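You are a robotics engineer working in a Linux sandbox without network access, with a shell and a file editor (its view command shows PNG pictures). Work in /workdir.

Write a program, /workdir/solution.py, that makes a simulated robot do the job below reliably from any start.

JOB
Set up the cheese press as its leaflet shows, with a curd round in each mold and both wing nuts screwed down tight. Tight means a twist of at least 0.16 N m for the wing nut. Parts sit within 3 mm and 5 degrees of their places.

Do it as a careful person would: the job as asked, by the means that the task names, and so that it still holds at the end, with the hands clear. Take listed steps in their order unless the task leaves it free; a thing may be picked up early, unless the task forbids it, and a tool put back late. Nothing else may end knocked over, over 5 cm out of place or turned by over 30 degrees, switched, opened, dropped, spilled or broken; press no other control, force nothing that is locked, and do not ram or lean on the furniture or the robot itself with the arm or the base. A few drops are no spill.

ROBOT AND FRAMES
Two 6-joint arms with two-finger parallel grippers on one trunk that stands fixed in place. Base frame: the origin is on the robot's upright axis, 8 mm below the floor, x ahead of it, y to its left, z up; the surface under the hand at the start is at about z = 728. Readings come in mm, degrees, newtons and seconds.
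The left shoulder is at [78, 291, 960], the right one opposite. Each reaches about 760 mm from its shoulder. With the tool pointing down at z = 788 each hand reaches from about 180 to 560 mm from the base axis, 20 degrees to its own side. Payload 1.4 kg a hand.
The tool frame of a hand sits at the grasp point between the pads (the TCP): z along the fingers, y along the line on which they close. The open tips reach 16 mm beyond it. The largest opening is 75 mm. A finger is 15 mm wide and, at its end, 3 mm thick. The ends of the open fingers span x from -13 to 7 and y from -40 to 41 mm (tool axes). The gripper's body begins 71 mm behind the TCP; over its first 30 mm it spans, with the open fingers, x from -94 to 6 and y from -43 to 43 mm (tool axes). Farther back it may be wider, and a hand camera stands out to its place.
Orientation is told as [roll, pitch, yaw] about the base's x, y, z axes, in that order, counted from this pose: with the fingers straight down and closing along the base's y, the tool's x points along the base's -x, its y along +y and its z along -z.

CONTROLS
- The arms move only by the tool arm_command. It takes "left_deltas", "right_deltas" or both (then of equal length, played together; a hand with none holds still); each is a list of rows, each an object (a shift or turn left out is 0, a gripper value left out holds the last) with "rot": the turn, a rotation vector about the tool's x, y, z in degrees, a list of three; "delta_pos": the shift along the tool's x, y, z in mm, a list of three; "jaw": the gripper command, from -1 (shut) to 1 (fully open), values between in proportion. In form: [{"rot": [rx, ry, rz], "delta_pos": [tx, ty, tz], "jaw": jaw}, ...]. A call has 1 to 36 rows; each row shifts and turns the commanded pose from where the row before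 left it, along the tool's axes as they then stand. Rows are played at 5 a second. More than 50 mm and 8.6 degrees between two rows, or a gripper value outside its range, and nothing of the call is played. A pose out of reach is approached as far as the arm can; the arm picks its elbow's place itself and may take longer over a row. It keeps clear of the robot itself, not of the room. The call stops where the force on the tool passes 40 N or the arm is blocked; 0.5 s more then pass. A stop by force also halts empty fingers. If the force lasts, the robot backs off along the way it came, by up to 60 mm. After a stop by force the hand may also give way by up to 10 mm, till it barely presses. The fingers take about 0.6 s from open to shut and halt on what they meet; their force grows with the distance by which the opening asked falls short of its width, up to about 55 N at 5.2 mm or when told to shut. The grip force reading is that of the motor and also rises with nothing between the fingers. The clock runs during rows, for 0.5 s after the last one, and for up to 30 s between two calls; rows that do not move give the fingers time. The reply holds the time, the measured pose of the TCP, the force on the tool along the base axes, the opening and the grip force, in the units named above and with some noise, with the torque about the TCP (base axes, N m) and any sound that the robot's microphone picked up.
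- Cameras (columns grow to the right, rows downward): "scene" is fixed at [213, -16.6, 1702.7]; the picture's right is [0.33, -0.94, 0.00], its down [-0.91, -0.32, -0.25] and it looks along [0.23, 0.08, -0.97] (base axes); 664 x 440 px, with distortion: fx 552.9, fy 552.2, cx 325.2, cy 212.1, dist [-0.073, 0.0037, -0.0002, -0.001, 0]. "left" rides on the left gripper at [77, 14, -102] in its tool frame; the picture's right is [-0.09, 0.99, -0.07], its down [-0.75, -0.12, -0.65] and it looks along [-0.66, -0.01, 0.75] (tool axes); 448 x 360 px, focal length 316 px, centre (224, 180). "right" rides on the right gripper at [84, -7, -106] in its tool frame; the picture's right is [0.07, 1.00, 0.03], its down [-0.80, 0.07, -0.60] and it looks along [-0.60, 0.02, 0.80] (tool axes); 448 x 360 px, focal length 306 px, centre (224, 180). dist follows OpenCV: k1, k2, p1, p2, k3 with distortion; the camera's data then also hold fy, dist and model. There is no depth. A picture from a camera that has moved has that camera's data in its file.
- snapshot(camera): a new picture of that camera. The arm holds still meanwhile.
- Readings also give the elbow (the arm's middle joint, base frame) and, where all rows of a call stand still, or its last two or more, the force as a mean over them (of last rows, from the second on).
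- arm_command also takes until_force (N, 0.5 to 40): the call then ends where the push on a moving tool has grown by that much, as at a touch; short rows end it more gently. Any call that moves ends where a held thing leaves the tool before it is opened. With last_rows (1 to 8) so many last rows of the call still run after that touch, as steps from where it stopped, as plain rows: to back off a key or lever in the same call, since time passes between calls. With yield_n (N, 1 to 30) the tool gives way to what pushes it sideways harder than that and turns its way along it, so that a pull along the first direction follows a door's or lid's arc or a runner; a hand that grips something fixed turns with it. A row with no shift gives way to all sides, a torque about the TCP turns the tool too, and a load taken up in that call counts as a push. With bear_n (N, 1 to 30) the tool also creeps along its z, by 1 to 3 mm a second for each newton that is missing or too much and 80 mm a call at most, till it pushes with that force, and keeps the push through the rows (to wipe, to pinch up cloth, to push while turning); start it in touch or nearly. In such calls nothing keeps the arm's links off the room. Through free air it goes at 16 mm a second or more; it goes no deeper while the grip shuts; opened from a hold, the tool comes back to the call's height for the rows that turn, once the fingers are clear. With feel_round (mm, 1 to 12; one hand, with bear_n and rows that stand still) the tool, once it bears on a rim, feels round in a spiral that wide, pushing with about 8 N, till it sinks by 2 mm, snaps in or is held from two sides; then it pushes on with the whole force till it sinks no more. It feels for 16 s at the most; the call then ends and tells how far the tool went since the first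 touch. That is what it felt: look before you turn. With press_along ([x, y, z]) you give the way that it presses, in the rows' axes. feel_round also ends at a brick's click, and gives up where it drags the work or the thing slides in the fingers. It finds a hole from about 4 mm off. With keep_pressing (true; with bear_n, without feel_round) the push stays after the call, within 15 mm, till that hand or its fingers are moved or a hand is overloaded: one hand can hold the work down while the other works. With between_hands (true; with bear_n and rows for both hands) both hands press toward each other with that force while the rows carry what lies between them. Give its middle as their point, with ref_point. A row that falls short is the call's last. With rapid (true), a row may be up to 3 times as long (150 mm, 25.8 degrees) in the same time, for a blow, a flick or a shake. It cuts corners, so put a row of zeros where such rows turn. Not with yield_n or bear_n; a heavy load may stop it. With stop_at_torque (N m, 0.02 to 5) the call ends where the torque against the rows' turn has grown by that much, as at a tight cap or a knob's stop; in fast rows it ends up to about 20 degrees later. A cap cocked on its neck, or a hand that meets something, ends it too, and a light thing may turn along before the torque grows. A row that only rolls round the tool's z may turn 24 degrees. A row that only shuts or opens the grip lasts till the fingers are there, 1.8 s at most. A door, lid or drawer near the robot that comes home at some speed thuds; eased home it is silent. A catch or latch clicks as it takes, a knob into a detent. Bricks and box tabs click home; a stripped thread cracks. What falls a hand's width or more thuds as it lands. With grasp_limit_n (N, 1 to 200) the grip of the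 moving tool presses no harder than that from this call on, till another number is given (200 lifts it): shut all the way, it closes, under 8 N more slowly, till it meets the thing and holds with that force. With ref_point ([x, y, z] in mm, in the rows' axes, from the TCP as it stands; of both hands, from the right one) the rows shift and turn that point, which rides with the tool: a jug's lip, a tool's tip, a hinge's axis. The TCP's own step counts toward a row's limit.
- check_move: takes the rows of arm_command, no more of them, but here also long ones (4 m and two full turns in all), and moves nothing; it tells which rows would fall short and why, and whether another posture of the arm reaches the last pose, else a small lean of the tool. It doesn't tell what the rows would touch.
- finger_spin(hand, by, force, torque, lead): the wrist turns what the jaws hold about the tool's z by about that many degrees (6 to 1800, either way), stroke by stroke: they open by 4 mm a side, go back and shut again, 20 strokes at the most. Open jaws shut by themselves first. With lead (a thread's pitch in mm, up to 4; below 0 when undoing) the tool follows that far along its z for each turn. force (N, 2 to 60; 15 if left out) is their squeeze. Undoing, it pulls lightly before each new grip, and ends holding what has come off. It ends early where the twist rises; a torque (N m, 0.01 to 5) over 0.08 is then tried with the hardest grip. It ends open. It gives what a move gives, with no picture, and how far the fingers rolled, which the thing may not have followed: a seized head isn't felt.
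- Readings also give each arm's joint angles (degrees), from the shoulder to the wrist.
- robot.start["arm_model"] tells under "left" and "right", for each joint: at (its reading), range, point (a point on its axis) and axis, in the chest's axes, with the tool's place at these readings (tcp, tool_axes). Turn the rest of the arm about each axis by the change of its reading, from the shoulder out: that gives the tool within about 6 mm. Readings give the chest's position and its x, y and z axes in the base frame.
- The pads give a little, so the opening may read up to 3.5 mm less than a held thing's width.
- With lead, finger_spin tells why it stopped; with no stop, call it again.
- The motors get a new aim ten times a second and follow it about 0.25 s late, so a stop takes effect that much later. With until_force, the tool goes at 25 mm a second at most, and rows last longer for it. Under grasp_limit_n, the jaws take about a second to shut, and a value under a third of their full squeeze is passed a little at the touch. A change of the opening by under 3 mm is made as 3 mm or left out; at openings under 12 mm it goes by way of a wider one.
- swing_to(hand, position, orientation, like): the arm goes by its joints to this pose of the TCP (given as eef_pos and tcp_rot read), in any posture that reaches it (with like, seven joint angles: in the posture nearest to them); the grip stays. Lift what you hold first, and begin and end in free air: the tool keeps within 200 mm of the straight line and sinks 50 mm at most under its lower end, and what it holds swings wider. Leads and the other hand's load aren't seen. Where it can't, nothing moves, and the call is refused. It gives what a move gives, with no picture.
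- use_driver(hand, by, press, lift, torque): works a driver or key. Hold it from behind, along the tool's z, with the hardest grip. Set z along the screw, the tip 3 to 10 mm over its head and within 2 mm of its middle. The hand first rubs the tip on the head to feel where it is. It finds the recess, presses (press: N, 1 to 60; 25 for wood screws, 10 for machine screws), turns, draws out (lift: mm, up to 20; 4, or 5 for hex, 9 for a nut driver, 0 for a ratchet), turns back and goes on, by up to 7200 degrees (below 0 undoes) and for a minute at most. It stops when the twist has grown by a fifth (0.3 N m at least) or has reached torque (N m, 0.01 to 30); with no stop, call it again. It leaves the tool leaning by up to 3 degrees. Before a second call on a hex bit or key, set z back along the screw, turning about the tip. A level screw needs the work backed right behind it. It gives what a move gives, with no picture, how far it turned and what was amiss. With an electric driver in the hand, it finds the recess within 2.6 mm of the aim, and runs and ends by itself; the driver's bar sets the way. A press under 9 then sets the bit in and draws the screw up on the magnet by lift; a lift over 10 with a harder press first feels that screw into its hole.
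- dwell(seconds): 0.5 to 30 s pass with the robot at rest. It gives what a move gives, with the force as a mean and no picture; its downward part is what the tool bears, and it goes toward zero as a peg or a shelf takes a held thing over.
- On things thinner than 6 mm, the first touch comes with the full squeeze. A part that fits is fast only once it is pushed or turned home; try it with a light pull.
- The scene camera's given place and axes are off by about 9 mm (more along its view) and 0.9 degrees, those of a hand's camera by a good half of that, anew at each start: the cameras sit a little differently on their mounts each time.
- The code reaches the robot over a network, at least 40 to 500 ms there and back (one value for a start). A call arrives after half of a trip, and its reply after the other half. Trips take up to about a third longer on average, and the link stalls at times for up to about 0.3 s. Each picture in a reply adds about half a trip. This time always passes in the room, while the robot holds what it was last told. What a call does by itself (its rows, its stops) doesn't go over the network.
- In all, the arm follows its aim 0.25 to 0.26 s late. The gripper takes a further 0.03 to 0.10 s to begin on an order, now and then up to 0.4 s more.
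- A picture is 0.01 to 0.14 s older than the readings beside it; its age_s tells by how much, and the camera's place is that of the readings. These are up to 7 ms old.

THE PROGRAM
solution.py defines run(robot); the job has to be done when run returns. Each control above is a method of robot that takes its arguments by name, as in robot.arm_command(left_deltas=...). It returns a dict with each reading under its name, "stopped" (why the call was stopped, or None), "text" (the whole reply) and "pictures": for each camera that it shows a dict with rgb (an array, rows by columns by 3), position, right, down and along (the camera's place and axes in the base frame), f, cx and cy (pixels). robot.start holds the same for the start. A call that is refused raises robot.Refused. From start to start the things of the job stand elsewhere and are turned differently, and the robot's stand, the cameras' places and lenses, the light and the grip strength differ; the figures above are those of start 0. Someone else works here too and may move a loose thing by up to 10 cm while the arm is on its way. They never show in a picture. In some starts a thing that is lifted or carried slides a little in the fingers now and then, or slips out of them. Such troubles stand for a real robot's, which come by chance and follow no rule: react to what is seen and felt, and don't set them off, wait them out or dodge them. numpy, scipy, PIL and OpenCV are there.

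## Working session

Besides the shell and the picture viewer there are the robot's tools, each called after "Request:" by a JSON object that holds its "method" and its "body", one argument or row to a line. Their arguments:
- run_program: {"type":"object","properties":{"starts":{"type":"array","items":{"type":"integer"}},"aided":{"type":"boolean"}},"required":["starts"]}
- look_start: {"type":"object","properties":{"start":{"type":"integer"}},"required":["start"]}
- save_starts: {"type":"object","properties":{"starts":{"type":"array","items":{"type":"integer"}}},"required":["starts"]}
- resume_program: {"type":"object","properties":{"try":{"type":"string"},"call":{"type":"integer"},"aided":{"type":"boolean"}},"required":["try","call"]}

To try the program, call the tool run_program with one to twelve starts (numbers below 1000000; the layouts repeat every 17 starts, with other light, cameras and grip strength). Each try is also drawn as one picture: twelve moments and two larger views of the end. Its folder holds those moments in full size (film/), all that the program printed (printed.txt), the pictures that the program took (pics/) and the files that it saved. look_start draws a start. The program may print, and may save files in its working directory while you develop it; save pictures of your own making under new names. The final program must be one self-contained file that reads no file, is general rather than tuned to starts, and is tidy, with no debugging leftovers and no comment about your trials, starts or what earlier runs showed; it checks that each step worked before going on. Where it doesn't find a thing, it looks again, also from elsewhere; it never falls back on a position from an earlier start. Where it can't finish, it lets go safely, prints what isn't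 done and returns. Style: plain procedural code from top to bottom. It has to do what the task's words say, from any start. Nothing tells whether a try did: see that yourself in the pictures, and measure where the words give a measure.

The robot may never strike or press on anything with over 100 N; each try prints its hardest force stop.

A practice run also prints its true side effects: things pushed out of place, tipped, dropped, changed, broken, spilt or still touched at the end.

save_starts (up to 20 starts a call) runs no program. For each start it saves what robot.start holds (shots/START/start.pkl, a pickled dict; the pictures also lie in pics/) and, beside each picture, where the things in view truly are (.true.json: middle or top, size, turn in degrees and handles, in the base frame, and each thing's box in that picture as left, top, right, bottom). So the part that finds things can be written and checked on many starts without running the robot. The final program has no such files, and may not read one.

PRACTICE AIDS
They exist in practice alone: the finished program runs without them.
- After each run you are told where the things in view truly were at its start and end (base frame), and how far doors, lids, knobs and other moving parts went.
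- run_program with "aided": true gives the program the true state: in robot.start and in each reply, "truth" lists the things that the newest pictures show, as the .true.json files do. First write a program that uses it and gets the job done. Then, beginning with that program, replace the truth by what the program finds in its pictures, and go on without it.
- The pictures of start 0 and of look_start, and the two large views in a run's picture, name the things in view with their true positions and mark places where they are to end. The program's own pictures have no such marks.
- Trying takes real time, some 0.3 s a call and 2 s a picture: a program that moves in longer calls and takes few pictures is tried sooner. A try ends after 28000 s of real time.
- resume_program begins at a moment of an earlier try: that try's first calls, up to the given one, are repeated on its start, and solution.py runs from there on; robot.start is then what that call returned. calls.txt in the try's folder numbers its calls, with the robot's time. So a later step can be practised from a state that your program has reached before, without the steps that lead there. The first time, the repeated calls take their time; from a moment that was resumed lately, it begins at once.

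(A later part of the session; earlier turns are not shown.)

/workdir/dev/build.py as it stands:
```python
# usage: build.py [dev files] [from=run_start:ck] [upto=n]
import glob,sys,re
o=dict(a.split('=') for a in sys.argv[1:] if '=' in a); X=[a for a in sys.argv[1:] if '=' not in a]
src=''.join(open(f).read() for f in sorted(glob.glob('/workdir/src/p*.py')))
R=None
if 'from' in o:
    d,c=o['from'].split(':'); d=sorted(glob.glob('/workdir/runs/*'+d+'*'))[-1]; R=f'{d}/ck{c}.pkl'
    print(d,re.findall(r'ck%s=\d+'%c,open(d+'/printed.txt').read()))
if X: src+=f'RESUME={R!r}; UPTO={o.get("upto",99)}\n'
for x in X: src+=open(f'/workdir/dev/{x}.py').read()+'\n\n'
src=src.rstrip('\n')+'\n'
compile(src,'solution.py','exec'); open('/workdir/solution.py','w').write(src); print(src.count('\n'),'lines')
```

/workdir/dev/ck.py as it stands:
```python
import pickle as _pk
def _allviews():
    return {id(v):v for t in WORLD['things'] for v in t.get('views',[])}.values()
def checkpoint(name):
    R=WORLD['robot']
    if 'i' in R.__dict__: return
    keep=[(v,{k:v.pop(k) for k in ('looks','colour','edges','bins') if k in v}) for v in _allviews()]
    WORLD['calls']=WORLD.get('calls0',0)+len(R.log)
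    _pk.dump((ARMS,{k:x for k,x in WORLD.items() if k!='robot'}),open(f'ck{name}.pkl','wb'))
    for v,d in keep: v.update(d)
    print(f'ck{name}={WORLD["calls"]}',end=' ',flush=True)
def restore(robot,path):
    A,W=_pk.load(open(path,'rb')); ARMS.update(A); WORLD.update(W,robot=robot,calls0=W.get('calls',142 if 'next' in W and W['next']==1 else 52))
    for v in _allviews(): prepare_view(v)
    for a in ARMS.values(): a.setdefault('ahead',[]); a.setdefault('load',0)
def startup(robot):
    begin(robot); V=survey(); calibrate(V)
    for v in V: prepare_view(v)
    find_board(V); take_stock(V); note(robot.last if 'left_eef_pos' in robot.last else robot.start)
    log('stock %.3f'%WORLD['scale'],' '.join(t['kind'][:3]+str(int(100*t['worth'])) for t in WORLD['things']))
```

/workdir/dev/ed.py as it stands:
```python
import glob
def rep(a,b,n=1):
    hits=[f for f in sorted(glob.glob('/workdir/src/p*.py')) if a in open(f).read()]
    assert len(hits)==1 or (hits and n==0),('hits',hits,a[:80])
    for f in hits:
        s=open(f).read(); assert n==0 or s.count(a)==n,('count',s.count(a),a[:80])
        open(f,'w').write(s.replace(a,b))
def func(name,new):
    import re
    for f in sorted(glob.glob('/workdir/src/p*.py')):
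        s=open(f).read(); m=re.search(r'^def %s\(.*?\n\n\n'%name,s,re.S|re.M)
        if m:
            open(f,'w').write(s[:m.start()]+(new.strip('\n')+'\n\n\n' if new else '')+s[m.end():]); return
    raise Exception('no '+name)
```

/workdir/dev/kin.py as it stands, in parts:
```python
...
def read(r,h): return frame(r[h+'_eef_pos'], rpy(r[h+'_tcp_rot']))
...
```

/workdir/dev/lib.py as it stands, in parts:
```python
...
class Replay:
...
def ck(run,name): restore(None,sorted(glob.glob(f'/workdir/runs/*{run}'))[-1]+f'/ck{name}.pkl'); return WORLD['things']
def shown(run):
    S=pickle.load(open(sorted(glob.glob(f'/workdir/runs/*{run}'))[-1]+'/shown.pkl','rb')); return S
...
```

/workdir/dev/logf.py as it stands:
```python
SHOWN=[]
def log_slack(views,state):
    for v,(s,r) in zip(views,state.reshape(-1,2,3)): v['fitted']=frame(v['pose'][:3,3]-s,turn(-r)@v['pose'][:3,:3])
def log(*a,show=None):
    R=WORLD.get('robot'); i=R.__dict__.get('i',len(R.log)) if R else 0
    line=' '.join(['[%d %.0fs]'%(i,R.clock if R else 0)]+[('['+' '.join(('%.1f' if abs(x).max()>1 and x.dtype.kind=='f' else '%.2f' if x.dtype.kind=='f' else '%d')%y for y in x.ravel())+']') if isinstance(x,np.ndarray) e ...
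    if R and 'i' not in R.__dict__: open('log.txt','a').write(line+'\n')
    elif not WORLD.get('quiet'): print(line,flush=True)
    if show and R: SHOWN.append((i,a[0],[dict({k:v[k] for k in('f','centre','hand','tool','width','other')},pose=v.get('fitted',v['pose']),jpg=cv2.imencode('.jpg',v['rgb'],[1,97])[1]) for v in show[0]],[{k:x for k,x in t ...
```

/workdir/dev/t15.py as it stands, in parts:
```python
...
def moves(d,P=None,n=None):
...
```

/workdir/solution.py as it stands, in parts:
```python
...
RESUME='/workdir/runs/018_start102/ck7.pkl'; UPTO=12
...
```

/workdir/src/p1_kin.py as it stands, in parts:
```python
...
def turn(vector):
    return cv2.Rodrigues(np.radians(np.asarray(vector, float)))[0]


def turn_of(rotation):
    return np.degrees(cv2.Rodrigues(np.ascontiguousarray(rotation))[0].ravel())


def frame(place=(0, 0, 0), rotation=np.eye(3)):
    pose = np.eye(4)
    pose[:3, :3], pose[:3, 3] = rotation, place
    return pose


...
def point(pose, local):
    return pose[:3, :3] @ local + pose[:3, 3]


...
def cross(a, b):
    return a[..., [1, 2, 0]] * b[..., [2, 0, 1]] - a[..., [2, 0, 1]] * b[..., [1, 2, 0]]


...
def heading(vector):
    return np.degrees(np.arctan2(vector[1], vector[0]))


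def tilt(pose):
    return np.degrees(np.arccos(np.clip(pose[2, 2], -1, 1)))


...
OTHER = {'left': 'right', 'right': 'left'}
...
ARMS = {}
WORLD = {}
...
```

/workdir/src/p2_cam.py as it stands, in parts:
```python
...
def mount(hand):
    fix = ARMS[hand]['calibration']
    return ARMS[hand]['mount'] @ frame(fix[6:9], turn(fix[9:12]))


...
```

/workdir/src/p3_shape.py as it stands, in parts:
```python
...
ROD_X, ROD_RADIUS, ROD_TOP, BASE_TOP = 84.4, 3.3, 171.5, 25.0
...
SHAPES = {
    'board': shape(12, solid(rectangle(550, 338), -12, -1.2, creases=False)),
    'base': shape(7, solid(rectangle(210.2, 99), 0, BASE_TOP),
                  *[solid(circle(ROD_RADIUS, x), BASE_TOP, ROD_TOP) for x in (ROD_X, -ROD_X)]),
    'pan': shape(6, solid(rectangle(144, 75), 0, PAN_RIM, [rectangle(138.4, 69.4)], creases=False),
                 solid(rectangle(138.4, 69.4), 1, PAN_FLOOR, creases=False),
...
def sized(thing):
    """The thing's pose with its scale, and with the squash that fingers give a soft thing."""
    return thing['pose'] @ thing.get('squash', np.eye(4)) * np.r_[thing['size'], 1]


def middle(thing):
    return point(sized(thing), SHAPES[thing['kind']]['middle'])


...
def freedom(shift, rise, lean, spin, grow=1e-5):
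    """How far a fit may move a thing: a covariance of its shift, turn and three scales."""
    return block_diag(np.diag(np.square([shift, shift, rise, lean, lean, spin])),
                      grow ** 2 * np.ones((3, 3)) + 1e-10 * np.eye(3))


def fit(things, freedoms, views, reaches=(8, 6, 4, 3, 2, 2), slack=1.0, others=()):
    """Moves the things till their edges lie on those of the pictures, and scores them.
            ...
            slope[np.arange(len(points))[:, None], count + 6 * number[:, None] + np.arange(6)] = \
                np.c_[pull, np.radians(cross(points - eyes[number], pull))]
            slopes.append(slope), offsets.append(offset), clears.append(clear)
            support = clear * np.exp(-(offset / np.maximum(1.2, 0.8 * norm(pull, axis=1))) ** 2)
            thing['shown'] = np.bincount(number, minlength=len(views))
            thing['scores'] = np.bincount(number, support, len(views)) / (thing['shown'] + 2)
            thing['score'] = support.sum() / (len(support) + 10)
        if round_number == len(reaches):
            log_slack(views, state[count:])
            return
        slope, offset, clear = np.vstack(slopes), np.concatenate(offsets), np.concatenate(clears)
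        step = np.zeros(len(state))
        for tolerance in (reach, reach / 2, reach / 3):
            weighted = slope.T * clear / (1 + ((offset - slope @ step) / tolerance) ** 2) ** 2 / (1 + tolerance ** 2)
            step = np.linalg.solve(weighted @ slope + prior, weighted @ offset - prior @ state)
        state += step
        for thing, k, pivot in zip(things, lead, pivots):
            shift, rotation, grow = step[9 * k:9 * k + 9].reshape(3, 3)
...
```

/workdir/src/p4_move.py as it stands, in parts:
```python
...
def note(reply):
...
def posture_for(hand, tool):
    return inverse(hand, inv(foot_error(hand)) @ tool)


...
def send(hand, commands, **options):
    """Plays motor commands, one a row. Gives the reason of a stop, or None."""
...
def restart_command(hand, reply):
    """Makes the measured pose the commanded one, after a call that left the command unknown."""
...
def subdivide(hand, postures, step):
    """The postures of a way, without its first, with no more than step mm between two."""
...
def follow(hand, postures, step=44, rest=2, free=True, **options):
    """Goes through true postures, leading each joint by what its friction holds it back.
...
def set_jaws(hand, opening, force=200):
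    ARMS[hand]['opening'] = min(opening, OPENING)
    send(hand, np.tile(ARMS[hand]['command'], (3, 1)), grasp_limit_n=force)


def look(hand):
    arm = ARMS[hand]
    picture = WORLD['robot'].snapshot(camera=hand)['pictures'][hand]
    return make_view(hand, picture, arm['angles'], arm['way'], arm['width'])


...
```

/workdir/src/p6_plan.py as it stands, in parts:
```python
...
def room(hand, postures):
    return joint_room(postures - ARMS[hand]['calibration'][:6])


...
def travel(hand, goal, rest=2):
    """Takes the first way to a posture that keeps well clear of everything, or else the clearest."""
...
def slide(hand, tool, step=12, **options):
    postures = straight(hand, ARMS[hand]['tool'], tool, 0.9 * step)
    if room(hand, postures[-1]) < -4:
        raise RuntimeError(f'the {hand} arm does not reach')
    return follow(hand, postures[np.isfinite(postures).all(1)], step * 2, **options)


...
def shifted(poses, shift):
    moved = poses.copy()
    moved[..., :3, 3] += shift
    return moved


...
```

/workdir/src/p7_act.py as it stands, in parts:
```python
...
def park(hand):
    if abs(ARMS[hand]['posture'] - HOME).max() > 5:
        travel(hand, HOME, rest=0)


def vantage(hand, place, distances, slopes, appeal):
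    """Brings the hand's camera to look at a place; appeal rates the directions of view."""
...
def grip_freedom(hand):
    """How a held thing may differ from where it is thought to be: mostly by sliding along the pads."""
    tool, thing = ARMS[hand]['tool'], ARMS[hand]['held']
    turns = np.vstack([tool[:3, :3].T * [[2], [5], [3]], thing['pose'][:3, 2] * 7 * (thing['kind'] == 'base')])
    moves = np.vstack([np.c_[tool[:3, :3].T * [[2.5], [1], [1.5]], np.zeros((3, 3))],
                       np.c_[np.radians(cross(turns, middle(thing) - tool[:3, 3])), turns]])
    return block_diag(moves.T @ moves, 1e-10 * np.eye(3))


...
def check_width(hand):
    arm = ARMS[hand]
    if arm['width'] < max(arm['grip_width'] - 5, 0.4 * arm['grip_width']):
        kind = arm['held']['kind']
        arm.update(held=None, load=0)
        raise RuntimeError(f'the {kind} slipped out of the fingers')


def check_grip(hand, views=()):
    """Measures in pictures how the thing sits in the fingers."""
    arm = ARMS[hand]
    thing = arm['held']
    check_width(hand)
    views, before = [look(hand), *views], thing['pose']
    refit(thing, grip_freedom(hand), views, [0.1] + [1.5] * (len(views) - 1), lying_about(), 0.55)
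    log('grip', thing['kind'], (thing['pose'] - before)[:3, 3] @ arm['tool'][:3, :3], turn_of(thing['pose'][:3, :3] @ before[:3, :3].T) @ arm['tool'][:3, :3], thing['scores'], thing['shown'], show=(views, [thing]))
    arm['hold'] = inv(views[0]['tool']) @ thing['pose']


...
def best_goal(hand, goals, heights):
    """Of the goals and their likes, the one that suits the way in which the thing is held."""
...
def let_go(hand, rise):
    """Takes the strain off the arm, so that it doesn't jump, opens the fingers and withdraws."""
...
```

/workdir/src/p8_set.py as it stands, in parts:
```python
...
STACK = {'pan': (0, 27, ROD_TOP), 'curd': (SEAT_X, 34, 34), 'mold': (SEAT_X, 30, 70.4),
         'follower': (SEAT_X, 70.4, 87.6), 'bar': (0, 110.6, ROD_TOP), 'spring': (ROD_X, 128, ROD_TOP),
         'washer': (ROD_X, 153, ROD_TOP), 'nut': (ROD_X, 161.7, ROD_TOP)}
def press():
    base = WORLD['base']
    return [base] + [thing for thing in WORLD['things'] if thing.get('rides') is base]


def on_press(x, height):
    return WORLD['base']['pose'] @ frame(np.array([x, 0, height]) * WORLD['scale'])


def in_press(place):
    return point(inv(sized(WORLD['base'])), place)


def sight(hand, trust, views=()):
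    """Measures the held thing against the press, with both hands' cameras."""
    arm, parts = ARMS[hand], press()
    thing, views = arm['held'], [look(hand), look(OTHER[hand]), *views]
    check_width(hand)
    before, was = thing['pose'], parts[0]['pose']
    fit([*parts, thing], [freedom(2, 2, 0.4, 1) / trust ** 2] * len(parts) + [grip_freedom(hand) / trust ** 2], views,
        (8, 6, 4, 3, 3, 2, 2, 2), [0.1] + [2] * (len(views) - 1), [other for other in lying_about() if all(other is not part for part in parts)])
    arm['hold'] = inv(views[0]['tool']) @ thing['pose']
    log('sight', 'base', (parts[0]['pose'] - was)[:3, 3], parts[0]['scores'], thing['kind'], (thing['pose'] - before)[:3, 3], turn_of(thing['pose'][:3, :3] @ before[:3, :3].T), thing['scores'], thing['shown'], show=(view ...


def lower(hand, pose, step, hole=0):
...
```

View /workdir/dev/v.png

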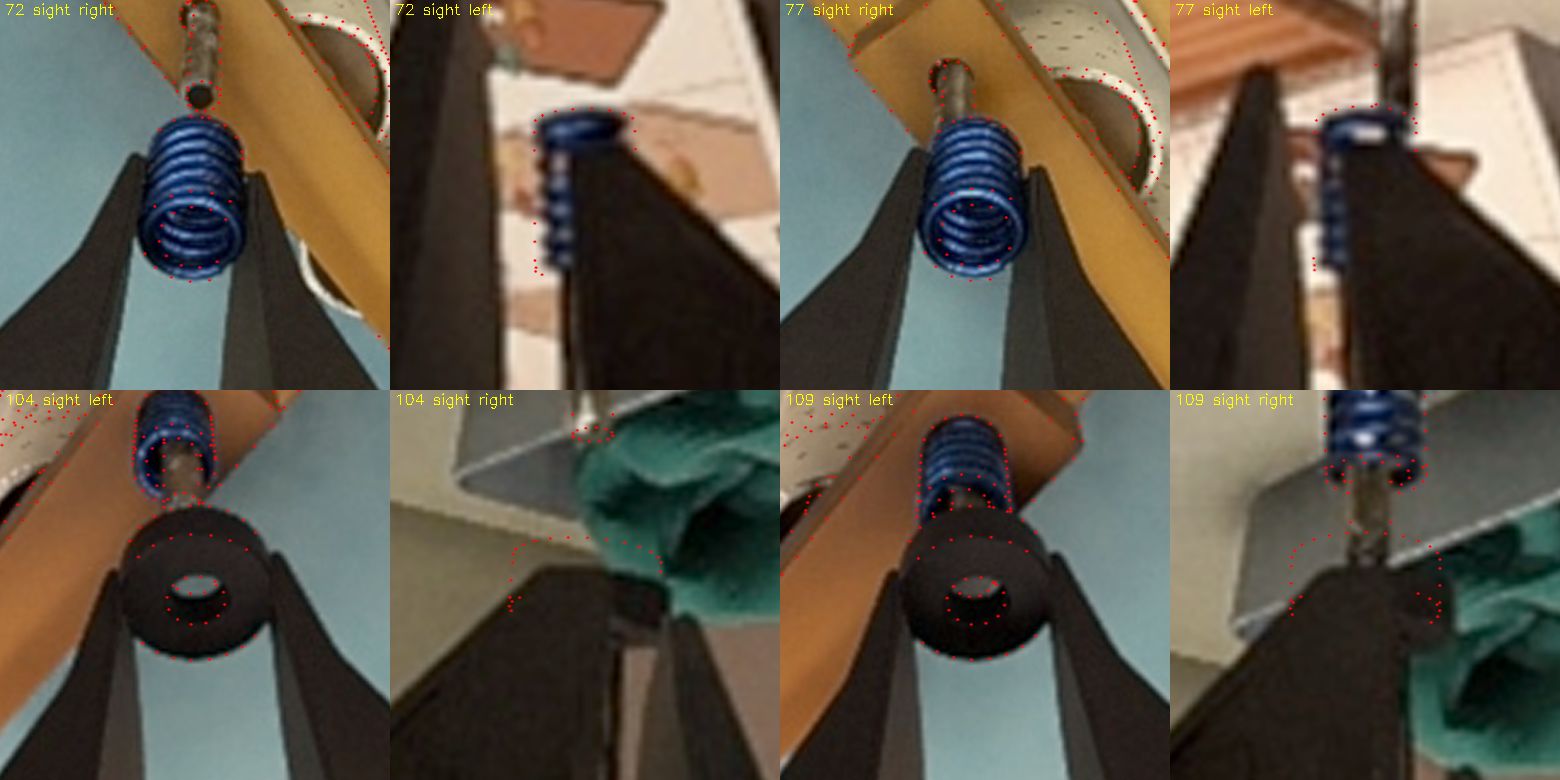

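```bash
cd /workdir/dev && python - <<'EOF'
from lib import *
R=Replay('019_start102'); print([(t['name'],t['centre']) for t in R.start['truth'] if 'mold' in t['name']])
for r in ('018_start102','019_start102'):
  R=Replay(r); snaps={i+1:o for i,(n,k,o) in enumerate(R.log) if n=='snapshot'}; ck(r,'7' if '018' in r else '8')
  for i,a,vs,ts in shown(r):
    if a=='sight' and ts[0]['kind'] in('spring','washer','bar','follower'):
        v=vs[1]; h=v['hand']; p0=v['tool']@mount(h); c=middle(ts[0]); print(i,h[0],(point(v['pose']@inv(p0),c)-c).round(1),end=' ')
EOF
echo; grep lower ../runs/019_start102/log.txt | cut -c1-120 | sed -n '7,30p'
```

```text
[('cheese mold', [335.0, 31.0, 804.0]), ('cheese mold', [329.0, -33.0, 802.0])]
140 r [-0.2  0.8  1. ] 145 r [-0.   1.7  0.3] 165 l [ 1.1 -1.7 -0.3] 170 l [ 1.3 -1.2 -0.5] 14 l [ 0.4 -0.4 -1. ] 19 l [ 1.4 -0.5 -0.3] 23 l [ 1.1 -0.4 -0.5] 46 r [-0.5  0.7 -1.4] 51 r [-0.1  0.7 -0.5] 72 l [-0.7 -0.5 -0.8] 77 l [ 1.3 -0.1 -1.1] 81 l [ 0.2 -0.3 -1. ] 104 r [-0.2  1.1 -0.7] 109 r [-0.2  1.6  0. ] 131 l [-0.9 -0.7 -1.5] 136 l [-0.5  0.3 -1.5] 140 l [-0.8  0.5 -1.6] 
[49 507s] lower [-0.8 -0.4 1.0] [-0.26 -0.48 -0.30] lead [2.3 0.9 0.0] [2.7 -2.6 0.5]
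[52 509s] lower [-1.4 -0.2 1.0] [-0.13 -0.38 -0.41] lead [3.2 1.0 0.0] [0.6 -1.3 1.5]
[53 511s] lower [-0.4 1.1 1.6] [-0.44 -0.21 -0.32] lead [3.4 0.4 0.0] [-0.7 -1.1 2.4]
[73 545s] lower [-0.1 2.1 -1.4] [-0.18 0.47 0.41] lead [0.0 -1.3 -0.0] [0.5 0.5 1.8]
[75 548s] lower [-2.6 4.5 5.4] [-0.72 0.82 0.20] lead [1.6 -3.1 -0.0] [2.2 3.6 10.3]
[79 552s] lower [0.42 0.25 -0.22] [-0.50 0.30 0.19] lead [1.4 -3.2 -0.0] [0.2 0.1 2.7]
[82 554s] lower [0.50 0.27 -0.53] [-0.37 0.55 0.09] lead [1.1 -3.4 -0.0] [-0.1 -0.1 2.0]
[83 556s] lower [-0.5 0.4 1.0] [-0.42 0.51 -0.07] lead [1.3 -3.7 -0.0] [-0.8 0.3 2.7]
[105 586s] lower [-2.5 -2.5 -1.0] [-0.26 -0.28 -0.09] lead [1.5 1.5 0.0] [4.2 -5.0 0.5]
[107 590s] lower [-0.2 -1.9 2.4] [-0.58 -0.59 0.07] lead [1.6 2.6 0.0] [3.7 -2.8 3.5]
[110 592s] lower [-0.8 -1.1 15.0] [-1.3 -1.7 -0.2] lead [2.1 3.2 0.0] [3.1 -2.1 8.8]
[132 624s] lower [-0.4 -2.2 -0.8] [-0.05 0.02 -0.21] lead [0.2 1.3 0.0] [4.7 2.9 0.1]
[134 627s] lower [-1.6 -0.5 3.8] [0.06 -0.12 -0.37] lead [1.2 1.6 0.0] [2.4 1.0 5.5]
[138 631s] lower [0.37 -0.95 0.74] [0.36 -0.39 -0.32] lead [0.9 2.2 0.0] [0.60 -0.90 0.40]
[141 633s] lower [-0.18 -0.94 0.96] [0.08 -0.36 -0.41] lead [1.1 2.8 0.0] [4.2 3.0 1.3]
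```

```bash
cd /workdir/dev && cat > e1.py <<'EOF'
from ed import *
rep("""            log_slack(views, state[count:])
""","""            for view, (shift, rotation) in zip(views, state[count:].reshape(-1, 2, 3)):
                view['fitted'] = frame(view['pose'][:3, 3] - shift, turn(-rotation) @ view['pose'][:3, :3])
""")
rep("block_diag(moves.T @ moves, 1e-10 * np.eye(3))","block_diag(moves.T @ moves, freedom(0, 0, 0, 0, 0.25 / SHAPES[thing['kind']]['reach'])[6:, 6:])")
rep("""    arm['hold'] = inv(views[0]['tool']) @ thing['pose']


def take""","""    keep_grip(hand, views[0])


def take""")
rep("""def check_grip(""","""def keep_grip(hand, view):
    arm = ARMS[hand]
    arm['hold'] = mount(hand) @ inv(view['fitted']) @ arm['held']['pose']
    log('size', arm['held']['kind'], '%.3f' % (arm['held']['size'][0] / WORLD['scale']), arm['hold'][:3, 3])
    arm['held']['size'] = np.full(3, WORLD['scale'])


def check_grip(""")
s=open('../src/p8_set.py').read()
s=s[:s.index('def sight')]+'''def measure(thing, spread, views, slack):
    """Fits a thing and the press together."""
    parts = press()
    fit([*parts, thing], [freedom(2, 1.5, 0.3, 1)] * len(parts) + [spread], views, (8, 6, 4, 3, 3, 2, 2, 2), slack)


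def sight(hand):
    """Measures the held thing against the press, with both hands' cameras."""
    check_width(hand)
    thing, views = ARMS[hand]['held'], [look(hand), look(OTHER[hand])]
    before, was = thing['pose'], WORLD['base']['pose']
    measure(thing, grip_freedom(hand), views, [0.2, 1.5])
    log('sight', 'base', (WORLD['base']['pose'] - was)[:3, 3], WORLD['base']['scores'], thing['kind'], (thing['pose'] - before)[:3, 3], turn_of(thing['pose'][:3, :3] @ before[:3, :3].T), thing['scores'], thing['shown'], show=(views, [thing, *press()]))
    keep_grip(hand, views[0])


def bring(hand, pose, step, rest=2):
    arm = ARMS[hand]
    slide(hand, shifted(pose, arm['lead']) @ inv(arm['hold']), step, rest=rest, free=False)
    check_width(hand)


def lower(hand, pose, step, hole=0, gain=(0.6, 0.6, 0)):
    """Takes the held thing down to a pose and learns by how much the arm misses it. Gives the height left."""
    arm = ARMS[hand]
    bring(hand, pose, step)
    miss = point(arm['held']['pose'] - pose, hole * X)
    arm['lead'] = np.clip(arm['lead'] - np.clip(miss, -3, 3) * gain, -6, 6)
    log('lower', miss @ WORLD['base']['pose'][:3, :3], turn_of(arm['held']['pose'][:3, :3] @ pose[:3, :3].T), 'lead', arm['lead'] @ WORLD['base']['pose'][:3, :3], arm['force'])
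    return miss[2]


def thread(hand, x, top, holes, dip):
    """Dips the held thing on to a top again and again, correcting its aim, till it goes over it.

    holes are the places along the thing's x that meet a top; a thing with two leans toward the first.
    """
    thing, lean = ARMS[hand]['held'], frame(rotation=turn(Y * 5 * np.sign(holes[0])))
    for attempt in range(16 * len(holes)):
        sight(hand)
        misses = [in_press(point(sized(thing), hole * X)) - [x + hole, 0, top] for hole in holes]
        log('thread', *misses)
        outside = [hole for hole, miss in zip(holes, misses) if miss[2] > -dip / 2 or norm(miss[:2]) > 5]
        if not outside:
            return
        search = turn(Z * 137 * attempt) @ X * np.clip(attempt / len(holes) / 3 - 1, 0, 2)
        aim = on_press(x + outside[0], top) @ frame(search) @ lean @ frame(-outside[0] * WORLD['scale'] * X)
        bring(hand, shifted(aim, 8 * Z), 6, 1)
        if lower(hand, shifted(aim, -dip * Z), 3.5, outside[0]) > dip / 2:
            bring(hand, shifted(aim, 9 * Z), 6)
    raise RuntimeError(f'the {thing["kind"]} does not go into its place')


def settle(hand, x, height):
    """Sets the held thing down again and again till it stands on the middle of its place."""
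    for attempt in range(12):
        bring(hand, on_press(x, height + 10), 6, 1)
        lower(hand, on_press(x, height - 1), 3.5)
        sight(hand)
        miss = in_press(ARMS[hand]['held']['pose'][:3, 3]) - [x, 0, height]
        log('settle', miss)
        if norm(miss * [1, 1, 0.3]) < 1.1 + attempt / 8:
            return


def set_up(thing, side):
    """Takes a part to its place on the press."""
    kind = thing['kind']
    x, low, top = STACK[kind][0] * side, *STACK[kind][1:]
    rise = (max(top, low + 15) - low + 24) * WORLD['scale']
    heights = np.linspace(0, rise, 2 + int(rise / 35))
    hand = take(thing, [on_press(x, low)], heights)
    arm = ARMS[hand]
    arm['hold'] = arm['hold'] @ inv(best_goal(hand, [on_press(x, low)], heights)) @ on_press(x, low)
    tool = on_press(x, low) @ inv(arm['hold'])
    travel(hand, posture_for(hand, shifted(tool, rise * Z)))
    arm.update(ahead=[posture_for(hand, tool)], lead=np.zeros(3))
    own, closing = (tool @ mount(hand))[:3, 2], tool[:3, 1]
    vantage(OTHER[hand], on_press(x, top)[:3, 3], (200, 240, 280, 330)[not x:], (15, 25, 35, 50),
            lambda way: 3 * norm(cross(way, own), axis=1) - (4 if x else -2) * (way @ closing) ** 2)
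    sight(hand)
    lower(hand, on_press(x, top + (9 if x else 16)), 4, gain=0.7)
    if kind == 'nut':
        return hand
    if top > low:
        nearer = ROD_X * np.sign(in_press(tool[:3, 3])[0] + 1e-6)
        thread(hand, x, top, (0,) if x else (nearer, -nearer), 8)
    for height in np.arange(top - 25, low + 12, -30):
        lower(hand, on_press(x, height), 8)
    if kind in ('curd', 'mold'):
        settle(hand, x, low)
    else:
        lower(hand, on_press(x, low - 1), 6)
    let_go(hand, rise)
    views = [look(hand), look(OTHER[hand])]
    measure(thing, freedom(2, 2, 3, 2), views, [0.2, 1.5])
    log('SET', kind, in_press(thing['pose'][:3, 3]) - [x, 0, low], tilt(thing['pose']), thing['scores'], thing['shown'], show=(views, [thing, *press()]))
    thing['rides'] = WORLD['base']


'''
open('../src/p8_set.py','w').write(s)
s=open('logf.py').read(); a=s.index('def log_slack'); b=s.index('def log('); open('logf.py','w').write(s[:a]+s[b:])
EOF
python e1.py
cat >> ck.py <<'EOF'
def tr(kind,near=None):
    names={'nut':'wing nut','base':'press base','washer':'thick washer','bar':'pressure bar'}
    T=[t for t in WORLD['robot'].truth if t['name']==names[kind]]
    if near is not None: T=sorted(T,key=lambda t:norm(t['centre']-near))[:1]
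    return [(*map(int,t['centre']),int(t['yaw']),t['tilt'],{k:x for k,x in t.items() if k not in('name','centre','yaw','tilt','size','foot_top_z')}) for t in T]
EOF
cat > x7.py <<'EOF'
def run(robot):
    restore(robot,RESUME); s=-1; x=ROD_X*s
    WORLD['things']=[t for t in WORLD['things'] if not(t['kind']=='washer' and middle(t)[1]>0)]
    t=max((t for t in WORLD['things'] if t['kind']=='nut'),key=lambda t:middle(t)[1]*s)
    h=set_up(t,s); print(tr('washer'),tr('base'),ARMS[h]['hold'],ARMS[h]['width']); sight(h); checkpoint('n')
    for k in range(5):
        bring(h,on_press(x,ROD_TOP+8),6,1); lower(h,on_press(x,ROD_TOP-6),3.5); sight(h)
        print(in_press(t['pose'][:3,3])-[x,0,ROD_TOP],ARMS[h]['force'],tr('nut',middle(t)))
EOF
python build.py logf ck x7 rec from=019_start102:12
```

```text
/workdir/runs/019_start102 ['ck12=464']
1711 lines
```

Request:
{"method": "resume_program", "body": {
  "try": "019_start102",
  "call": 464,
  "aided": true
}}

```text
start 102: the program ran to its end; ended at 685 s after 38 calls; force stops 0; side effects: press nut is still touched; picture: runs/020_start102/film.png
truly, at the start (base frame, mm): press base middle [468.0, -3.0, 829.0], turned -97.0 degrees; drip pan middle [350.0, 17.0, 752.0], turned 83.0 degrees; pressure bar middle [234.0, -2.0, 750.0], turned -97.0 degrees; curd round middle [386.0, 215.0, 760.0], turned 84.0 degrees; cheese mold middle [575.0, 203.0, 764.0], turned -162.0 degrees; wooden follower middle [567.0, 111.0, 756.0], turned -108.0 degrees; blue spring middle [455.0, 128.0, 754.0], turned 167.0 degrees; thick washer middle [311.0, 205.0, 746.0], turned -27.0 degrees; curd round middle [452.0, -211.0, 760.0], turned -65.0 degrees; cheese mold middle [562.0, -147.0, 766.0],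 turned -108.0 degrees; wooden follower middle [346.0, -187.0, 762.0], turned -1.0 degrees; blue spring middle [264.0, -142.0, 754.0], turned -14.0 degrees; thick washer middle [285.0, -180.0, 746.0], turned -134.0 degrees; wing nut middle [245.0, 138.0, 750.0], turned -119.0 degrees; wing nut middle [289.0, -242.0, 752.0], turned 33.0 degrees; blue work board middle [376.0, 9.0, 735.0], turned -90.0 degrees
truly, at the end (base frame, mm): press base middle [328.0, 2.0, 829.0], turned -89.0 degrees; drip pan middle [328.0, 3.0, 779.0], turned 91.0 degrees; pressure bar middle [329.0, 1.0, 863.0], turned -89.0 degrees; cheese mold middle [335.0, 31.0, 804.0], turned -98.0 degrees; wooden follower middle [336.0, 29.0, 834.0], turned -88.0 degrees; blue spring middle [326.0, 88.0, 885.0], turned 156.0 degrees; cheese mold middle [329.0, -33.0, 802.0], turned -175.0 degrees; wooden follower middle [330.0, -34.0, 834.0], turned 29.0 degrees; blue spring middle [328.0, -84.0, 885.0], turned 92.0 degrees; thick washer middle [329.0, -84.0, 902.0], turned -73.0 degrees; wing nut middle [327.0, -84.0, 927.0], turned -88.0 degrees; blue work board middle [376.0, 9.0, 735.0], turned -90.0 degrees; clothespin middle [607.0, -141.0, 737.0], turned -102.0 degrees; napkin middle [280.0, -374.0, 748.0], its own corners [[359.0, -297.0, 773.0], [201.0, -307.0, 742.0], [210.0, -439.0, 733.0], [365.0, -410.0, 739.0]], 24% lying open; bread basket middle [283.0, -373.0, 745.0], turned -90.0 degrees; cheese press leaflet middle [745.0, -29.0, 856.0], turned -90.0 degrees
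[(292, 134, 746, -158, 0, {}), (329, -84, 902, -73, 0, {})] [(328, 2, 829, -89, 0, {})] [[-0.01  1.    0.    0.36]
 [ 1.    0.01 -0.01  0.1 ]
 [-0.01  0.   -1.   24.  ]
 [ 0.    0.    0.    1.  ]] 39.8
ckn=482 [ 0.95 -0.38  0.01] [ 2.9  0.9 10.3] [(329, -83, 927, -87, 1, {})]
[0.4  1.39 0.75] [3.9 2.8 4.1] [(328, -83, 927, -88, 1, {})]
[ 0.85 -0.88 -0.68] [2.3 2.9 9.9] [(329, -83, 927, -88, 2, {})]
[ 0.8  -1.25 -1.  ] [2.6 1.8 6.2] [(329, -83, 927, -88, 2, {})]
[-0.36  1.14 -1.52] [3.  2.5 4.3] [(327, -84, 927, -88, 2, {})]
real 73 s, robot 71 s
```

```bash
cd /workdir && cat runs/020_start102/log.txt | cut -c1-130 | head -24
```

```text
[0 0s] take nut [275.1 -245.6 749.7] tilt 0 right 31 -4.4
[3 644s] still nut [0.90 -0.22 -0.66] [0.49 0.52 0.56 0.48 0.55 0.58 0.45] 94
[5 645s] still nut [-0.27 -0.03 -0.22] [0.52 0.52 0.48 0.55 0.57 0.45 0.43] 93
[7 648s] at [-0.3 1.3 0.7]
[8 650s] closed nut 39.80 40.68
[11 653s] grip nut [-0.45 -0.06 0.04] [-0.2 1.0 0.2] [0.51] [80]
[11 653s] size nut 0.998 [0.3 -0.1 24.6]
[15 664s] sight base [-1.8 0.1 -0.2] [0.55 0.49] nut [0.01 0.12 0.66] [0.2 -1.0 -0.5] [0.61 0.35] [80 14]
[15 664s] size nut 0.997 [0.4 0.1 24.0]
[16 667s] lower [2.1 -1.4 1.0] [0.10 -0.55 -0.20] lead [-1.4 1.0 -0.7] [-1.4 0.2 1.5]
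[18 667s] sight base [0.26 0.46 0.11] [0.54 0.49] nut [-0.41 -0.09 0.38] [-0.03 -0.22 -0.23] [0.59 0.32] [80 53]
[18 667s] size nut 0.998 [0.9 -0.1 23.4]
[20 670s] lower [0.8 -0.1 7.1] [0.11 -0.64 0.26] lead [-2.0 1.0 -0.7] [2.9 0.9 10.3]
[22 670s] sight base [0.33 -0.22 0.05] [0.58 0.57] nut [0.44 0.07 -0.87] [0.02 0.32 0.25] [0.56 0.28] [80 63]
[22 670s] size nut 0.999 [0.5 0.0 24.2]
[24 674s] lower [0.2 0.6 6.4] [0.34 -0.51 0.15] lead [-2.1 0.6 -0.7] [3.9 2.8 4.1]
[26 674s] sight base [-0.05 -0.15 -0.08] [0.51 0.53] nut [-0.59 0.11 0.41] [0.03 0.46 -0.01] [0.56 0.31] [80 62]
[26 674s] size nut 1.000 [0.7 -0.1 24.0]
[28 678s] lower [0.4 -0.2 6.3] [0.44 -0.65 0.04] lead [-2.4 0.7 -0.7] [2.3 2.9 9.9]
[30 678s] sight base [0.16 -0.38 -0.17] [0.52 0.56] nut [0.63 0.21 -0.95] [-0.24 0.07 0.19] [0.59 0.30] [80 61]
[30 678s] size nut 0.998 [-0.0 0.1 24.9]
[32 682s] lower [0.8 -1.1 5.7] [0.48 -0.85 0.39] lead [-2.9 1.4 -0.7] [2.6 1.8 6.2]
[34 682s] sight base [0.14 -0.07 0.12] [0.50 0.54] nut [0.37 -0.00 -0.44] [-0.31 0.59 0.11] [0.60 0.31] [79 62]
[34 682s] size nut 0.999 [-0.2 0.1 25.2]
```

```bash
cd /workdir/dev && cat > x7.py <<'EOF'
def run(robot):
    restore(robot,RESUME); s=-1; x=ROD_X*s; h='right'; t=ARMS[h]['held']; c=middle(t)
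    park('left')
    bring(h,on_press(x,ROD_TOP+8),6,1); lower(h,on_press(x,ROD_TOP-3),3.5); look(h); print(tr('nut',c),ARMS[h]['angles'])
    for by in (90,360,720):
        r=robot.finger_spin(hand=h,by=by,lead=1.27,force=15); note(r); v=look(h); log('spin',show=([v],[t]))
        print(tr('nut',c),tr('base'),ARMS[h]['angles'],in_press(ARMS[h]['tool'][:3,3]),ARMS[h]['width'],ARMS[h]['force'],ARMS[h]['torque'])
EOF
python build.py logf ck x7 rec from=020_start102:n
```

```text
/workdir/runs/020_start102 ['ckn=482']
1710 lines
```

Request:
{"method": "resume_program", "body": {
  "try": "020_start102",
  "call": 482,
  "aided": true
}}

```text
start 102: the program ran to its end; ended at 733 s after 10 calls; force stops 0; side effects: press nut is still touched; picture: runs/021_start102/film.png
truly, at the start (base frame, mm): press base middle [468.0, -3.0, 829.0], turned -97.0 degrees; drip pan middle [350.0, 17.0, 752.0], turned 83.0 degrees; pressure bar middle [234.0, -2.0, 750.0], turned -97.0 degrees; curd round middle [386.0, 215.0, 760.0], turned 84.0 degrees; cheese mold middle [575.0, 203.0, 764.0], turned -162.0 degrees; wooden follower middle [567.0, 111.0, 756.0], turned -108.0 degrees; blue spring middle [455.0, 128.0, 754.0], turned 167.0 degrees; thick washer middle [311.0, 205.0, 746.0], turned -27.0 degrees; curd round middle [452.0, -211.0, 760.0], turned -65.0 degrees; cheese mold middle [562.0, -147.0, 766.0], turned -108.0 degrees; wooden follower middle [346.0, -187.0, 762.0], turned -1.0 degrees; blue spring middle [264.0, -142.0, 754.0], turned -14.0 degrees; thick washer middle [285.0, -180.0, 746.0], turned -134.0 degrees; wing nut middle [245.0, 138.0, 750.0], turned -119.0 degrees; wing nut middle [289.0, -242.0, 752.0], turned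 33.0 degrees; blue work board middle [376.0, 9.0, 735.0], turned -90.0 degrees
truly, at the end (base frame, mm): press base middle [328.0, 2.0, 829.0], turned -89.0 degrees; drip pan middle [328.0, 2.0, 779.0], turned 91.0 degrees; pressure bar middle [327.0, 1.0, 863.0], turned -89.0 degrees; cheese mold middle [334.0, 31.0, 804.0], turned -98.0 degrees; wooden follower middle [334.0, 29.0, 834.0], turned -88.0 degrees; blue spring middle [328.0, 87.0, 885.0], turned 154.0 degrees; thick washer middle [292.0, 134.0, 746.0], turned -158.0 degrees; cheese mold middle [328.0, -33.0, 802.0], turned -175.0 degrees; wooden follower middle [328.0, -34.0, 834.0], turned 29.0 degrees; blue spring middle [328.0, -83.0, 885.0], turned 92.0 degrees; thick washer middle [329.0, -84.0, 902.0], turned -96.0 degrees; wing nut middle [247.0, 141.0, 749.0], turned -119.0 degrees; wing nut middle [330.0, -84.0, 924.0], turned -83.0 degrees; blue work board middle [376.0, 9.0, 735.0], turned -90.0 degrees; folded red t-shirt middle [312.0, 412.0, 760.0], turned -89.0 degrees; folded yellow t-shirt middle [310.0, 415.0, 738.0], turned -92.0 degrees
[(329, -82, 927, -87, 1, {})] [ 35.52  23.04  -4.65 -20.79   0.6  -34.5 ]
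   [5 694s] finger_spin fingers rolled: 60.0 | strokes: 1 | stopped: the grip shut on nothing
[(330, -84, 924, -140, 0, {})] [(328, 2, 829, -89, 0, {})] [  32.21   11.92   11.88  -23.43    1.2  -114.  ] [-88.52   3.56 187.07] 25.8 [-0.3 -0.8  2.2] [ 0.01 -0.15 -0.03]
   [7 710s] finger_spin fingers rolled: 0.0 | strokes: 0 | stopped: the grip shut on nothing
[(330, -84, 925, -85, 3, {})] [(328, 2, 829, -89, 0, {})] [  31.74   11.96   12.46  -23.38   -1.33 -117.52] [-97.93  -1.89 182.7 ] 3.1 [2.5 0.6 1.1] [-0.02 -0.06 -0.01]
   [9 732s] finger_spin fingers rolled: 3.0 | strokes: 3 | stopped: the arm has no room for the strokes
[(330, -84, 924, -83, 0, {})] [(328, 2, 829, -89, 0, {})] [  30.76   13.52   12.08  -22.83   -0.92 -117.11] [-101.88   -3.42  176.31] 3.4 [3.6 3.5 2. ] [-0.05 -0.09  0.04]
real 145 s, robot 145 s
```

```bash
cd /workdir/dev && cat > x7.py <<'EOF'
def arc(h,x,z0,z1,a0,a1,hold,step=44,**k):
    n=int(abs(a1-a0)/6)+2
    T=np.array([shifted(on_press(x,z)@frame(rotation=turn(Z*a)),ARMS[h]['lead'])@inv(hold) for z,a in zip(np.linspace(z0,z1,n),np.linspace(a0,a1,n))])
    P=posture_for(h,T); assert room(h,P).min()>-1,room(h,P)
    return follow(h,P[1:],step,**k)
def run(robot):
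    restore(robot,RESUME); s=-1; x=ROD_X*s; h='right'; t=ARMS[h]['held']; c=middle(t); A=ARMS[h]; hold=A['hold']
    park('left'); a0=125
    def rep(tag):
        v=look(h); log(tag,show=([v],[t])); P=inv(on_press(x,0))@A['tool']@hold
        print(tag,tr('nut',c)[0][:5],P[:3,3].round(1),'%.0f'%heading(P[:,0]),A['force'],A['torque'][2],'%.1f'%(A['command']-A['angles'])[5],A['width'],[t['size'][2] for t in robot.truth if 'spring' in t['name']],tr('bar')[0][2:5])
    arc(h,x,ROD_TOP+9,ROD_TOP+20,0,a0,hold); A['lead']=np.zeros(3)
    lower(h,on_press(x,ROD_TOP+8)@frame(rotation=turn(Z*a0)),4,gain=.7); lower(h,on_press(x,ROD_TOP-4)@frame(rotation=turn(Z*a0)),3.5); rep('on')
    for k in range(4): arc(h,x,ROD_TOP-5,ROD_TOP-5,a0-45*k,a0-45*k-45,hold,free=False); rep('first')
    A['lead']=np.zeros(3); A['held']=None; z=ROD_TOP-3
    for k in range(22):
        send(h,subdivide(h,[A['command'],A['angles']],15)); set_jaws(h,60); arc(h,x,z,z,a0-180,a0,hold)
        look(h); z=(tr('nut',c)[0][2]-10.3-741.6)/1.017
        if k<3: rep('back')
        set_jaws(h,0,30); st=arc(h,x,z,z-1,a0,a0-180,hold,free=False,stop_at_torque=.35); rep(str(k))
        if st: break
EOF
python build.py logf ck x7 rec from=020_start102:n
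```

```text
/workdir/runs/020_start102 ['ckn=482']
1724 lines
```

Request:
{"method": "resume_program", "body": {
  "try": "020_start102",
  "call": 482,
  "aided": true
}}

```text
start 102: the program ran to its end; ended at 898 s after 93 calls; force stops 0; side effects: press nut is still touched; picture: runs/022_start102/film.png
truly, at the start (base frame, mm): press base middle [468.0, -3.0, 829.0], turned -97.0 degrees; drip pan middle [350.0, 17.0, 752.0], turned 83.0 degrees; pressure bar middle [234.0, -2.0, 750.0], turned -97.0 degrees; curd round middle [386.0, 215.0, 760.0], turned 84.0 degrees; cheese mold middle [575.0, 203.0, 764.0], turned -162.0 degrees; wooden follower middle [567.0, 111.0, 756.0], turned -108.0 degrees; blue spring middle [455.0, 128.0, 754.0], turned 167.0 degrees; thick washer middle [311.0, 205.0, 746.0], turned -27.0 degrees; curd round middle [452.0, -211.0, 760.0], turned -65.0 degrees; cheese mold middle [562.0, -147.0, 766.0], turned -108.0 degrees; wooden follower middle [346.0, -187.0, 762.0], turned -1.0 degrees; blue spring middle [264.0, -142.0, 754.0], turned -14.0 degrees; thick washer middle [285.0, -180.0, 746.0], turned -134.0 degrees; wing nut middle [245.0, 138.0, 750.0], turned -119.0 degrees; wing nut middle [289.0, -242.0, 752.0], turned 33.0 degrees; blue work board middle [376.0, 9.0, 735.0], turned -90.0 degrees
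truly, at the end (base frame, mm): press base middle [328.0, 2.0, 829.0], turned -89.0 degrees; drip pan middle [328.0, 3.0, 779.0], turned 91.0 degrees; pressure bar middle [328.0, 1.0, 863.0], turned -89.0 degrees; cheese mold middle [335.0, 31.0, 804.0], turned -98.0 degrees; wooden follower middle [335.0, 29.0, 834.0], turned -88.0 degrees; blue spring middle [326.0, 88.0, 885.0], turned 155.0 degrees; thick washer middle [292.0, 134.0, 746.0], turned -158.0 degrees; cheese mold middle [329.0, -33.0, 802.0], turned -175.0 degrees; wooden follower middle [329.0, -34.0, 834.0], turned 29.0 degrees; blue spring middle [327.0, -84.0, 885.0], turned 92.0 degrees; thick washer middle [328.0, -84.0, 902.0], turned -74.0 degrees; wing nut middle [247.0, 141.0, 749.0], turned -119.0 degrees; wing nut middle [329.0, -84.0, 917.0], turned 176.0 degrees; blue work board middle [376.0, 9.0, 735.0], turned -90.0 degrees; folded red t-shirt middle [312.0, 412.0, 760.0], turned -89.0 degrees; folded yellow t-shirt middle [310.0, 415.0, 738.0], turned -92.0 degrees
on (328, -83, 927, 37, 0) [  0.4   0.4 175. ] 125 [-0.1  0.6  5.9] 0.01 -0.1 39.8 [25.0, 25.0] (863, -89, 0)
first (329, -84, 924, -7, 0) [ -1.5  -0.7 172.3] 81 [-2.8 -3.1  0.4] 0.09 -1.4 39.8 [25.0, 25.0] (863, -89, 0)
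first (329, -84, 924, -52, 0) [ -1.5  -0.1 172. ] 36 [-3.6 -2.7  0.4] 0.08 -1.3 39.8 [25.0, 25.0] (863, -89, 0)
first (329, -84, 923, -97, 0) [ -0.6  -0.1 172.3] -9 [2.8 1.8 3.3] 0.12 -1.4 39.8 [25.0, 25.0] (863, -89, 0)
first (329, -84, 923, -141, 0) [ -0.7  -0.3 171.7] -54 [3.1 2.3 2.2] 0.08 -1.7 39.8 [25.0, 25.0] (863, -89, 0)
back (329, -84, 923, -141, 0) [  1.3  -0.4 171.1] 125 [ 2.2  3.6 -0.3] -0.03 0.2 59.8 [25.0, 25.0] (863, -89, 0)
0 (329, -84, 923, 39, 0) [ -1.4  -0.7 170.1] -55 [3.5 1.1 1.6] 0.08 -1.3 39.8 [25.0, 25.0] (863, -89, 0)
back (329, -84, 923, 39, 0) [  1.3  -1.4 170. ] 125 [3.3 3.5 1.4] -0.06 0.6 59.8 [25.0, 25.0] (863, -89, 0)
1 (329, -84, 922, -140, 0) [ -1.5  -0.6 170.3] -55 [4.3 1.9 1.8] 0.12 -1.2 39.8 [25.0, 25.0] (863, -89, 0)
back (329, -84, 922, -140, 0) [  1.   -1.7 171.4] 125 [3.1 2.6 1. ] -0.03 0.7 59.8 [25.0, 25.0] (863, -89, 0)
2 (329, -84, 921, 40, 0) [ -1.2  -0.5 170.6] -54 [ 2.1 -0.4 -0.3] 0.1 -1.4 39.8 [25.0, 25.0] (863, -89, 0)
3 (329, -84, 921, -139, 0) [ -0.7  -0.1 169.7] -55 [4.1 2.9 2.3] 0.1 -1.1 39.8 [25.0, 25.0] (863, -89, 0)
4 (329, -84, 920, 41, 0) [  0.    0.3 169.5] -55 [3.7 1.9 1.1] 0.08 -1.1 39.8 [25.0, 25.0] (863, -89, 0)
5 (329, -84, 920, -139, 0) [ -0.1   0.4 169.4] -55 [3.3 2.2 1.8] 0.07 -1.0 39.8 [25.0, 25.0] (863, -89, 0)
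6 (329, -84, 919, 42, 0) [ -0.6   0.2 168.2] -54 [3.1 2.4 0.8] 0.09 -1.5 39.8 [25.0, 25.0] (863, -89, 0)
7 (329, -84, 918, -137, 0) [  0.1   0.2 168.4] -55 [3.5 2.1 2.3] 0.14 -1.3 39.8 [25.0, 25.0] (863, -89, 0)
8 (329, -84, 918, 43, 0) [ -0.4   0.  166.9] -54 [3.8 2.  0.8] 0.1 -1.3 39.8 [25.0, 25.0] (863, -89, 0)
9 (329, -84, 917, -136, 0) [ -0.3  -0.  167.2] -55 [2.5 1.8 1.1] 0.01 -1.2 39.8 [25.0, 25.0] (863, -89, 0)
   [92 898s] arm_command right joints allow a turn about the tool's z of: [130.0, -110.0] | stopped in row 14 (right hand): the held thing left the tool; the commanded pose is now the measured one
10 (329, -84, 917, 176, 0) [  0.5  -6.4 168. ] 48 [ 1.2 -0.1  1.6] -0.17 0.0 24.5 [25.0, 25.0] (863, -89, 0)
real 474 s, robot 473 s
```

```bash
cd /workdir/dev && python - <<'EOF'
s=open('x7.py').read()
s=s[:s.index("    arc(h,x,ROD_TOP+9")].replace("park('left'); ","")+'''    A['held']=None; A['lead']=np.zeros(3); A['opening']=60; note(robot.start); restart_command(h,robot.start); z=162.
    arc(h,x,z,z,a0+5,a0,hold); rep('start'); set_jaws(h,0,200); rep('shut')
    for k in range(16):
        st=arc(h,x,z,z,a0-8*k,a0-8*k-8,hold,15,free=False); rep(str(k))
        if st or abs(A['torque'][2])>.9: break
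'''
open('x7.py','w').write(s)
EOF
python build.py logf ck x7 rec from=020_start102:n
```

```text
/workdir/runs/020_start102 ['ckn=482']
1719 lines
```

Request:
{"method": "resume_program", "body": {
  "try": "022_start102",
  "call": 572,
  "aided": true
}}

```text
start 102: the program ran to its end; ended at 913 s after 23 calls; force stops 0; side effects: press nut is still touched; picture: runs/023_start102/film.png
truly, at the start (base frame, mm): press base middle [468.0, -3.0, 829.0], turned -97.0 degrees; drip pan middle [350.0, 17.0, 752.0], turned 83.0 degrees; pressure bar middle [234.0, -2.0, 750.0], turned -97.0 degrees; curd round middle [386.0, 215.0, 760.0], turned 84.0 degrees; cheese mold middle [575.0, 203.0, 764.0], turned -162.0 degrees; wooden follower middle [567.0, 111.0, 756.0], turned -108.0 degrees; blue spring middle [455.0, 128.0, 754.0], turned 167.0 degrees; thick washer middle [311.0, 205.0, 746.0], turned -27.0 degrees; curd round middle [452.0, -211.0, 760.0], turned -65.0 degrees; cheese mold middle [562.0, -147.0, 766.0], turned -108.0 degrees; wooden follower middle [346.0, -187.0, 762.0], turned -1.0 degrees; blue spring middle [264.0, -142.0, 754.0], turned -14.0 degrees; thick washer middle [285.0, -180.0, 746.0], turned -134.0 degrees; wing nut middle [245.0, 138.0, 750.0], turned -119.0 degrees; wing nut middle [289.0, -242.0, 752.0], turned 33.0 degrees; blue work board middle [376.0, 9.0, 735.0], turned -90.0 degrees
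truly, at the end (base frame, mm): press base middle [325.0, 2.0, 829.0], turned -91.0 degrees; drip pan middle [325.0, 3.0, 780.0], turned 89.0 degrees; pressure bar middle [324.0, 1.0, 864.0], turned -91.0 degrees; cheese mold middle [331.0, 31.0, 804.0], turned -101.0 degrees; wooden follower middle [332.0, 29.0, 834.0], turned -90.0 degrees; blue spring middle [325.0, 88.0, 885.0], turned 153.0 degrees; thick washer middle [292.0, 134.0, 746.0], turned -158.0 degrees; cheese mold middle [324.0, -32.0, 802.0], turned -177.0 degrees; wooden follower middle [323.0, -34.0, 834.0], turned 27.0 degrees; blue spring middle [321.0, -84.0, 885.0], turned 90.0 degrees; thick washer middle [322.0, -84.0, 902.0], turned -75.0 degrees; wing nut middle [247.0, 141.0, 749.0], turned -119.0 degrees; wing nut middle [323.0, -84.0, 917.0], turned 170.0 degrees; blue work board middle [376.0, 9.0, 735.0], turned -90.0 degrees; folded red t-shirt middle [312.0, 412.0, 760.0], turned -89.0 degrees; folded yellow t-shirt middle [310.0, 415.0, 738.0], turned -92.0 degrees
start (329, -84, 917, -136, 0) [  1.8  -1.1 164.3] 125 [ 0.9 -0.9  1. ] 0.05 -0.2 59.8 [25.0, 25.0] (863, -89, 0)
shut (329, -84, 917, -136, 0) [  0.5   0.2 164. ] 125 [-0.8 -1.6  2.6] 0.02 -0.1 39.4 [25.0, 25.0] (863, -89, 0)
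0 (329, -84, 917, -144, 0) [ -0.4   0.3 163.7] 117 [-2.1 -3.8 -1.5] 0.06 -1.2 39.4 [25.0, 25.0] (863, -89, 0)
1 (329, -84, 917, -152, 0) [ -0.5   0.7 163.8] 109 [-1.1 -3.9 -1.1] 0.09 -1.2 39.4 [25.0, 25.0] (864, -89, 0)
2 (329, -84, 917, -160, 0) [ -0.2   1.1 163.8] 101 [-1.5 -3.  -1.4] 0.09 -1.0 39.4 [25.0, 25.0] (864, -89, 0)
3 (329, -84, 917, -167, 0) [ -0.3   1.  163.8] 94 [-2.  -4.1 -2.1] 0.16 -1.5 39.4 [25.0, 25.0] (864, -89, 0)
4 (328, -84, 917, -175, 0) [ -0.8   0.9 163.9] 86 [-2.1 -4.2 -3.1] 0.2 -2.0 39.4 [25.0, 25.0] (864, -90, 0)
5 (328, -84, 917, 178, 0) [ -1.6   1.2 163.8] 79 [-3.8 -5.3 -2. ] 0.29 -2.5 39.4 [25.0, 25.0] (863, -90, 0)
6 (327, -84, 917, 171, 0) [ -1.4   1.9 163.8] 71 [-2.3 -4.8 -2.6] 0.39 -2.9 39.4 [25.0, 25.0] (863, -90, 0)
7 (324, -84, 917, 166, 0) [ -1.    4.1 163.9] 65 [-3.7 -4.3 -1.3] 0.6 -4.3 39.1 [25.0, 25.0] (863, -91, 0)
   [22 913s] arm_command right joints allow a turn about the tool's z of: [140.0, -100.0] | stopped in row 7 (right hand): the held thing left the tool; the commanded pose is now the measured one
8 (323, -84, 917, 170, 0) [  2.   -2.5 164.1] 55 [-0.4 -0.1  0.4] 0.01 0.0 25.8 [25.0, 25.0] (864, -91, 0)
real 64 s, robot 63 s
```

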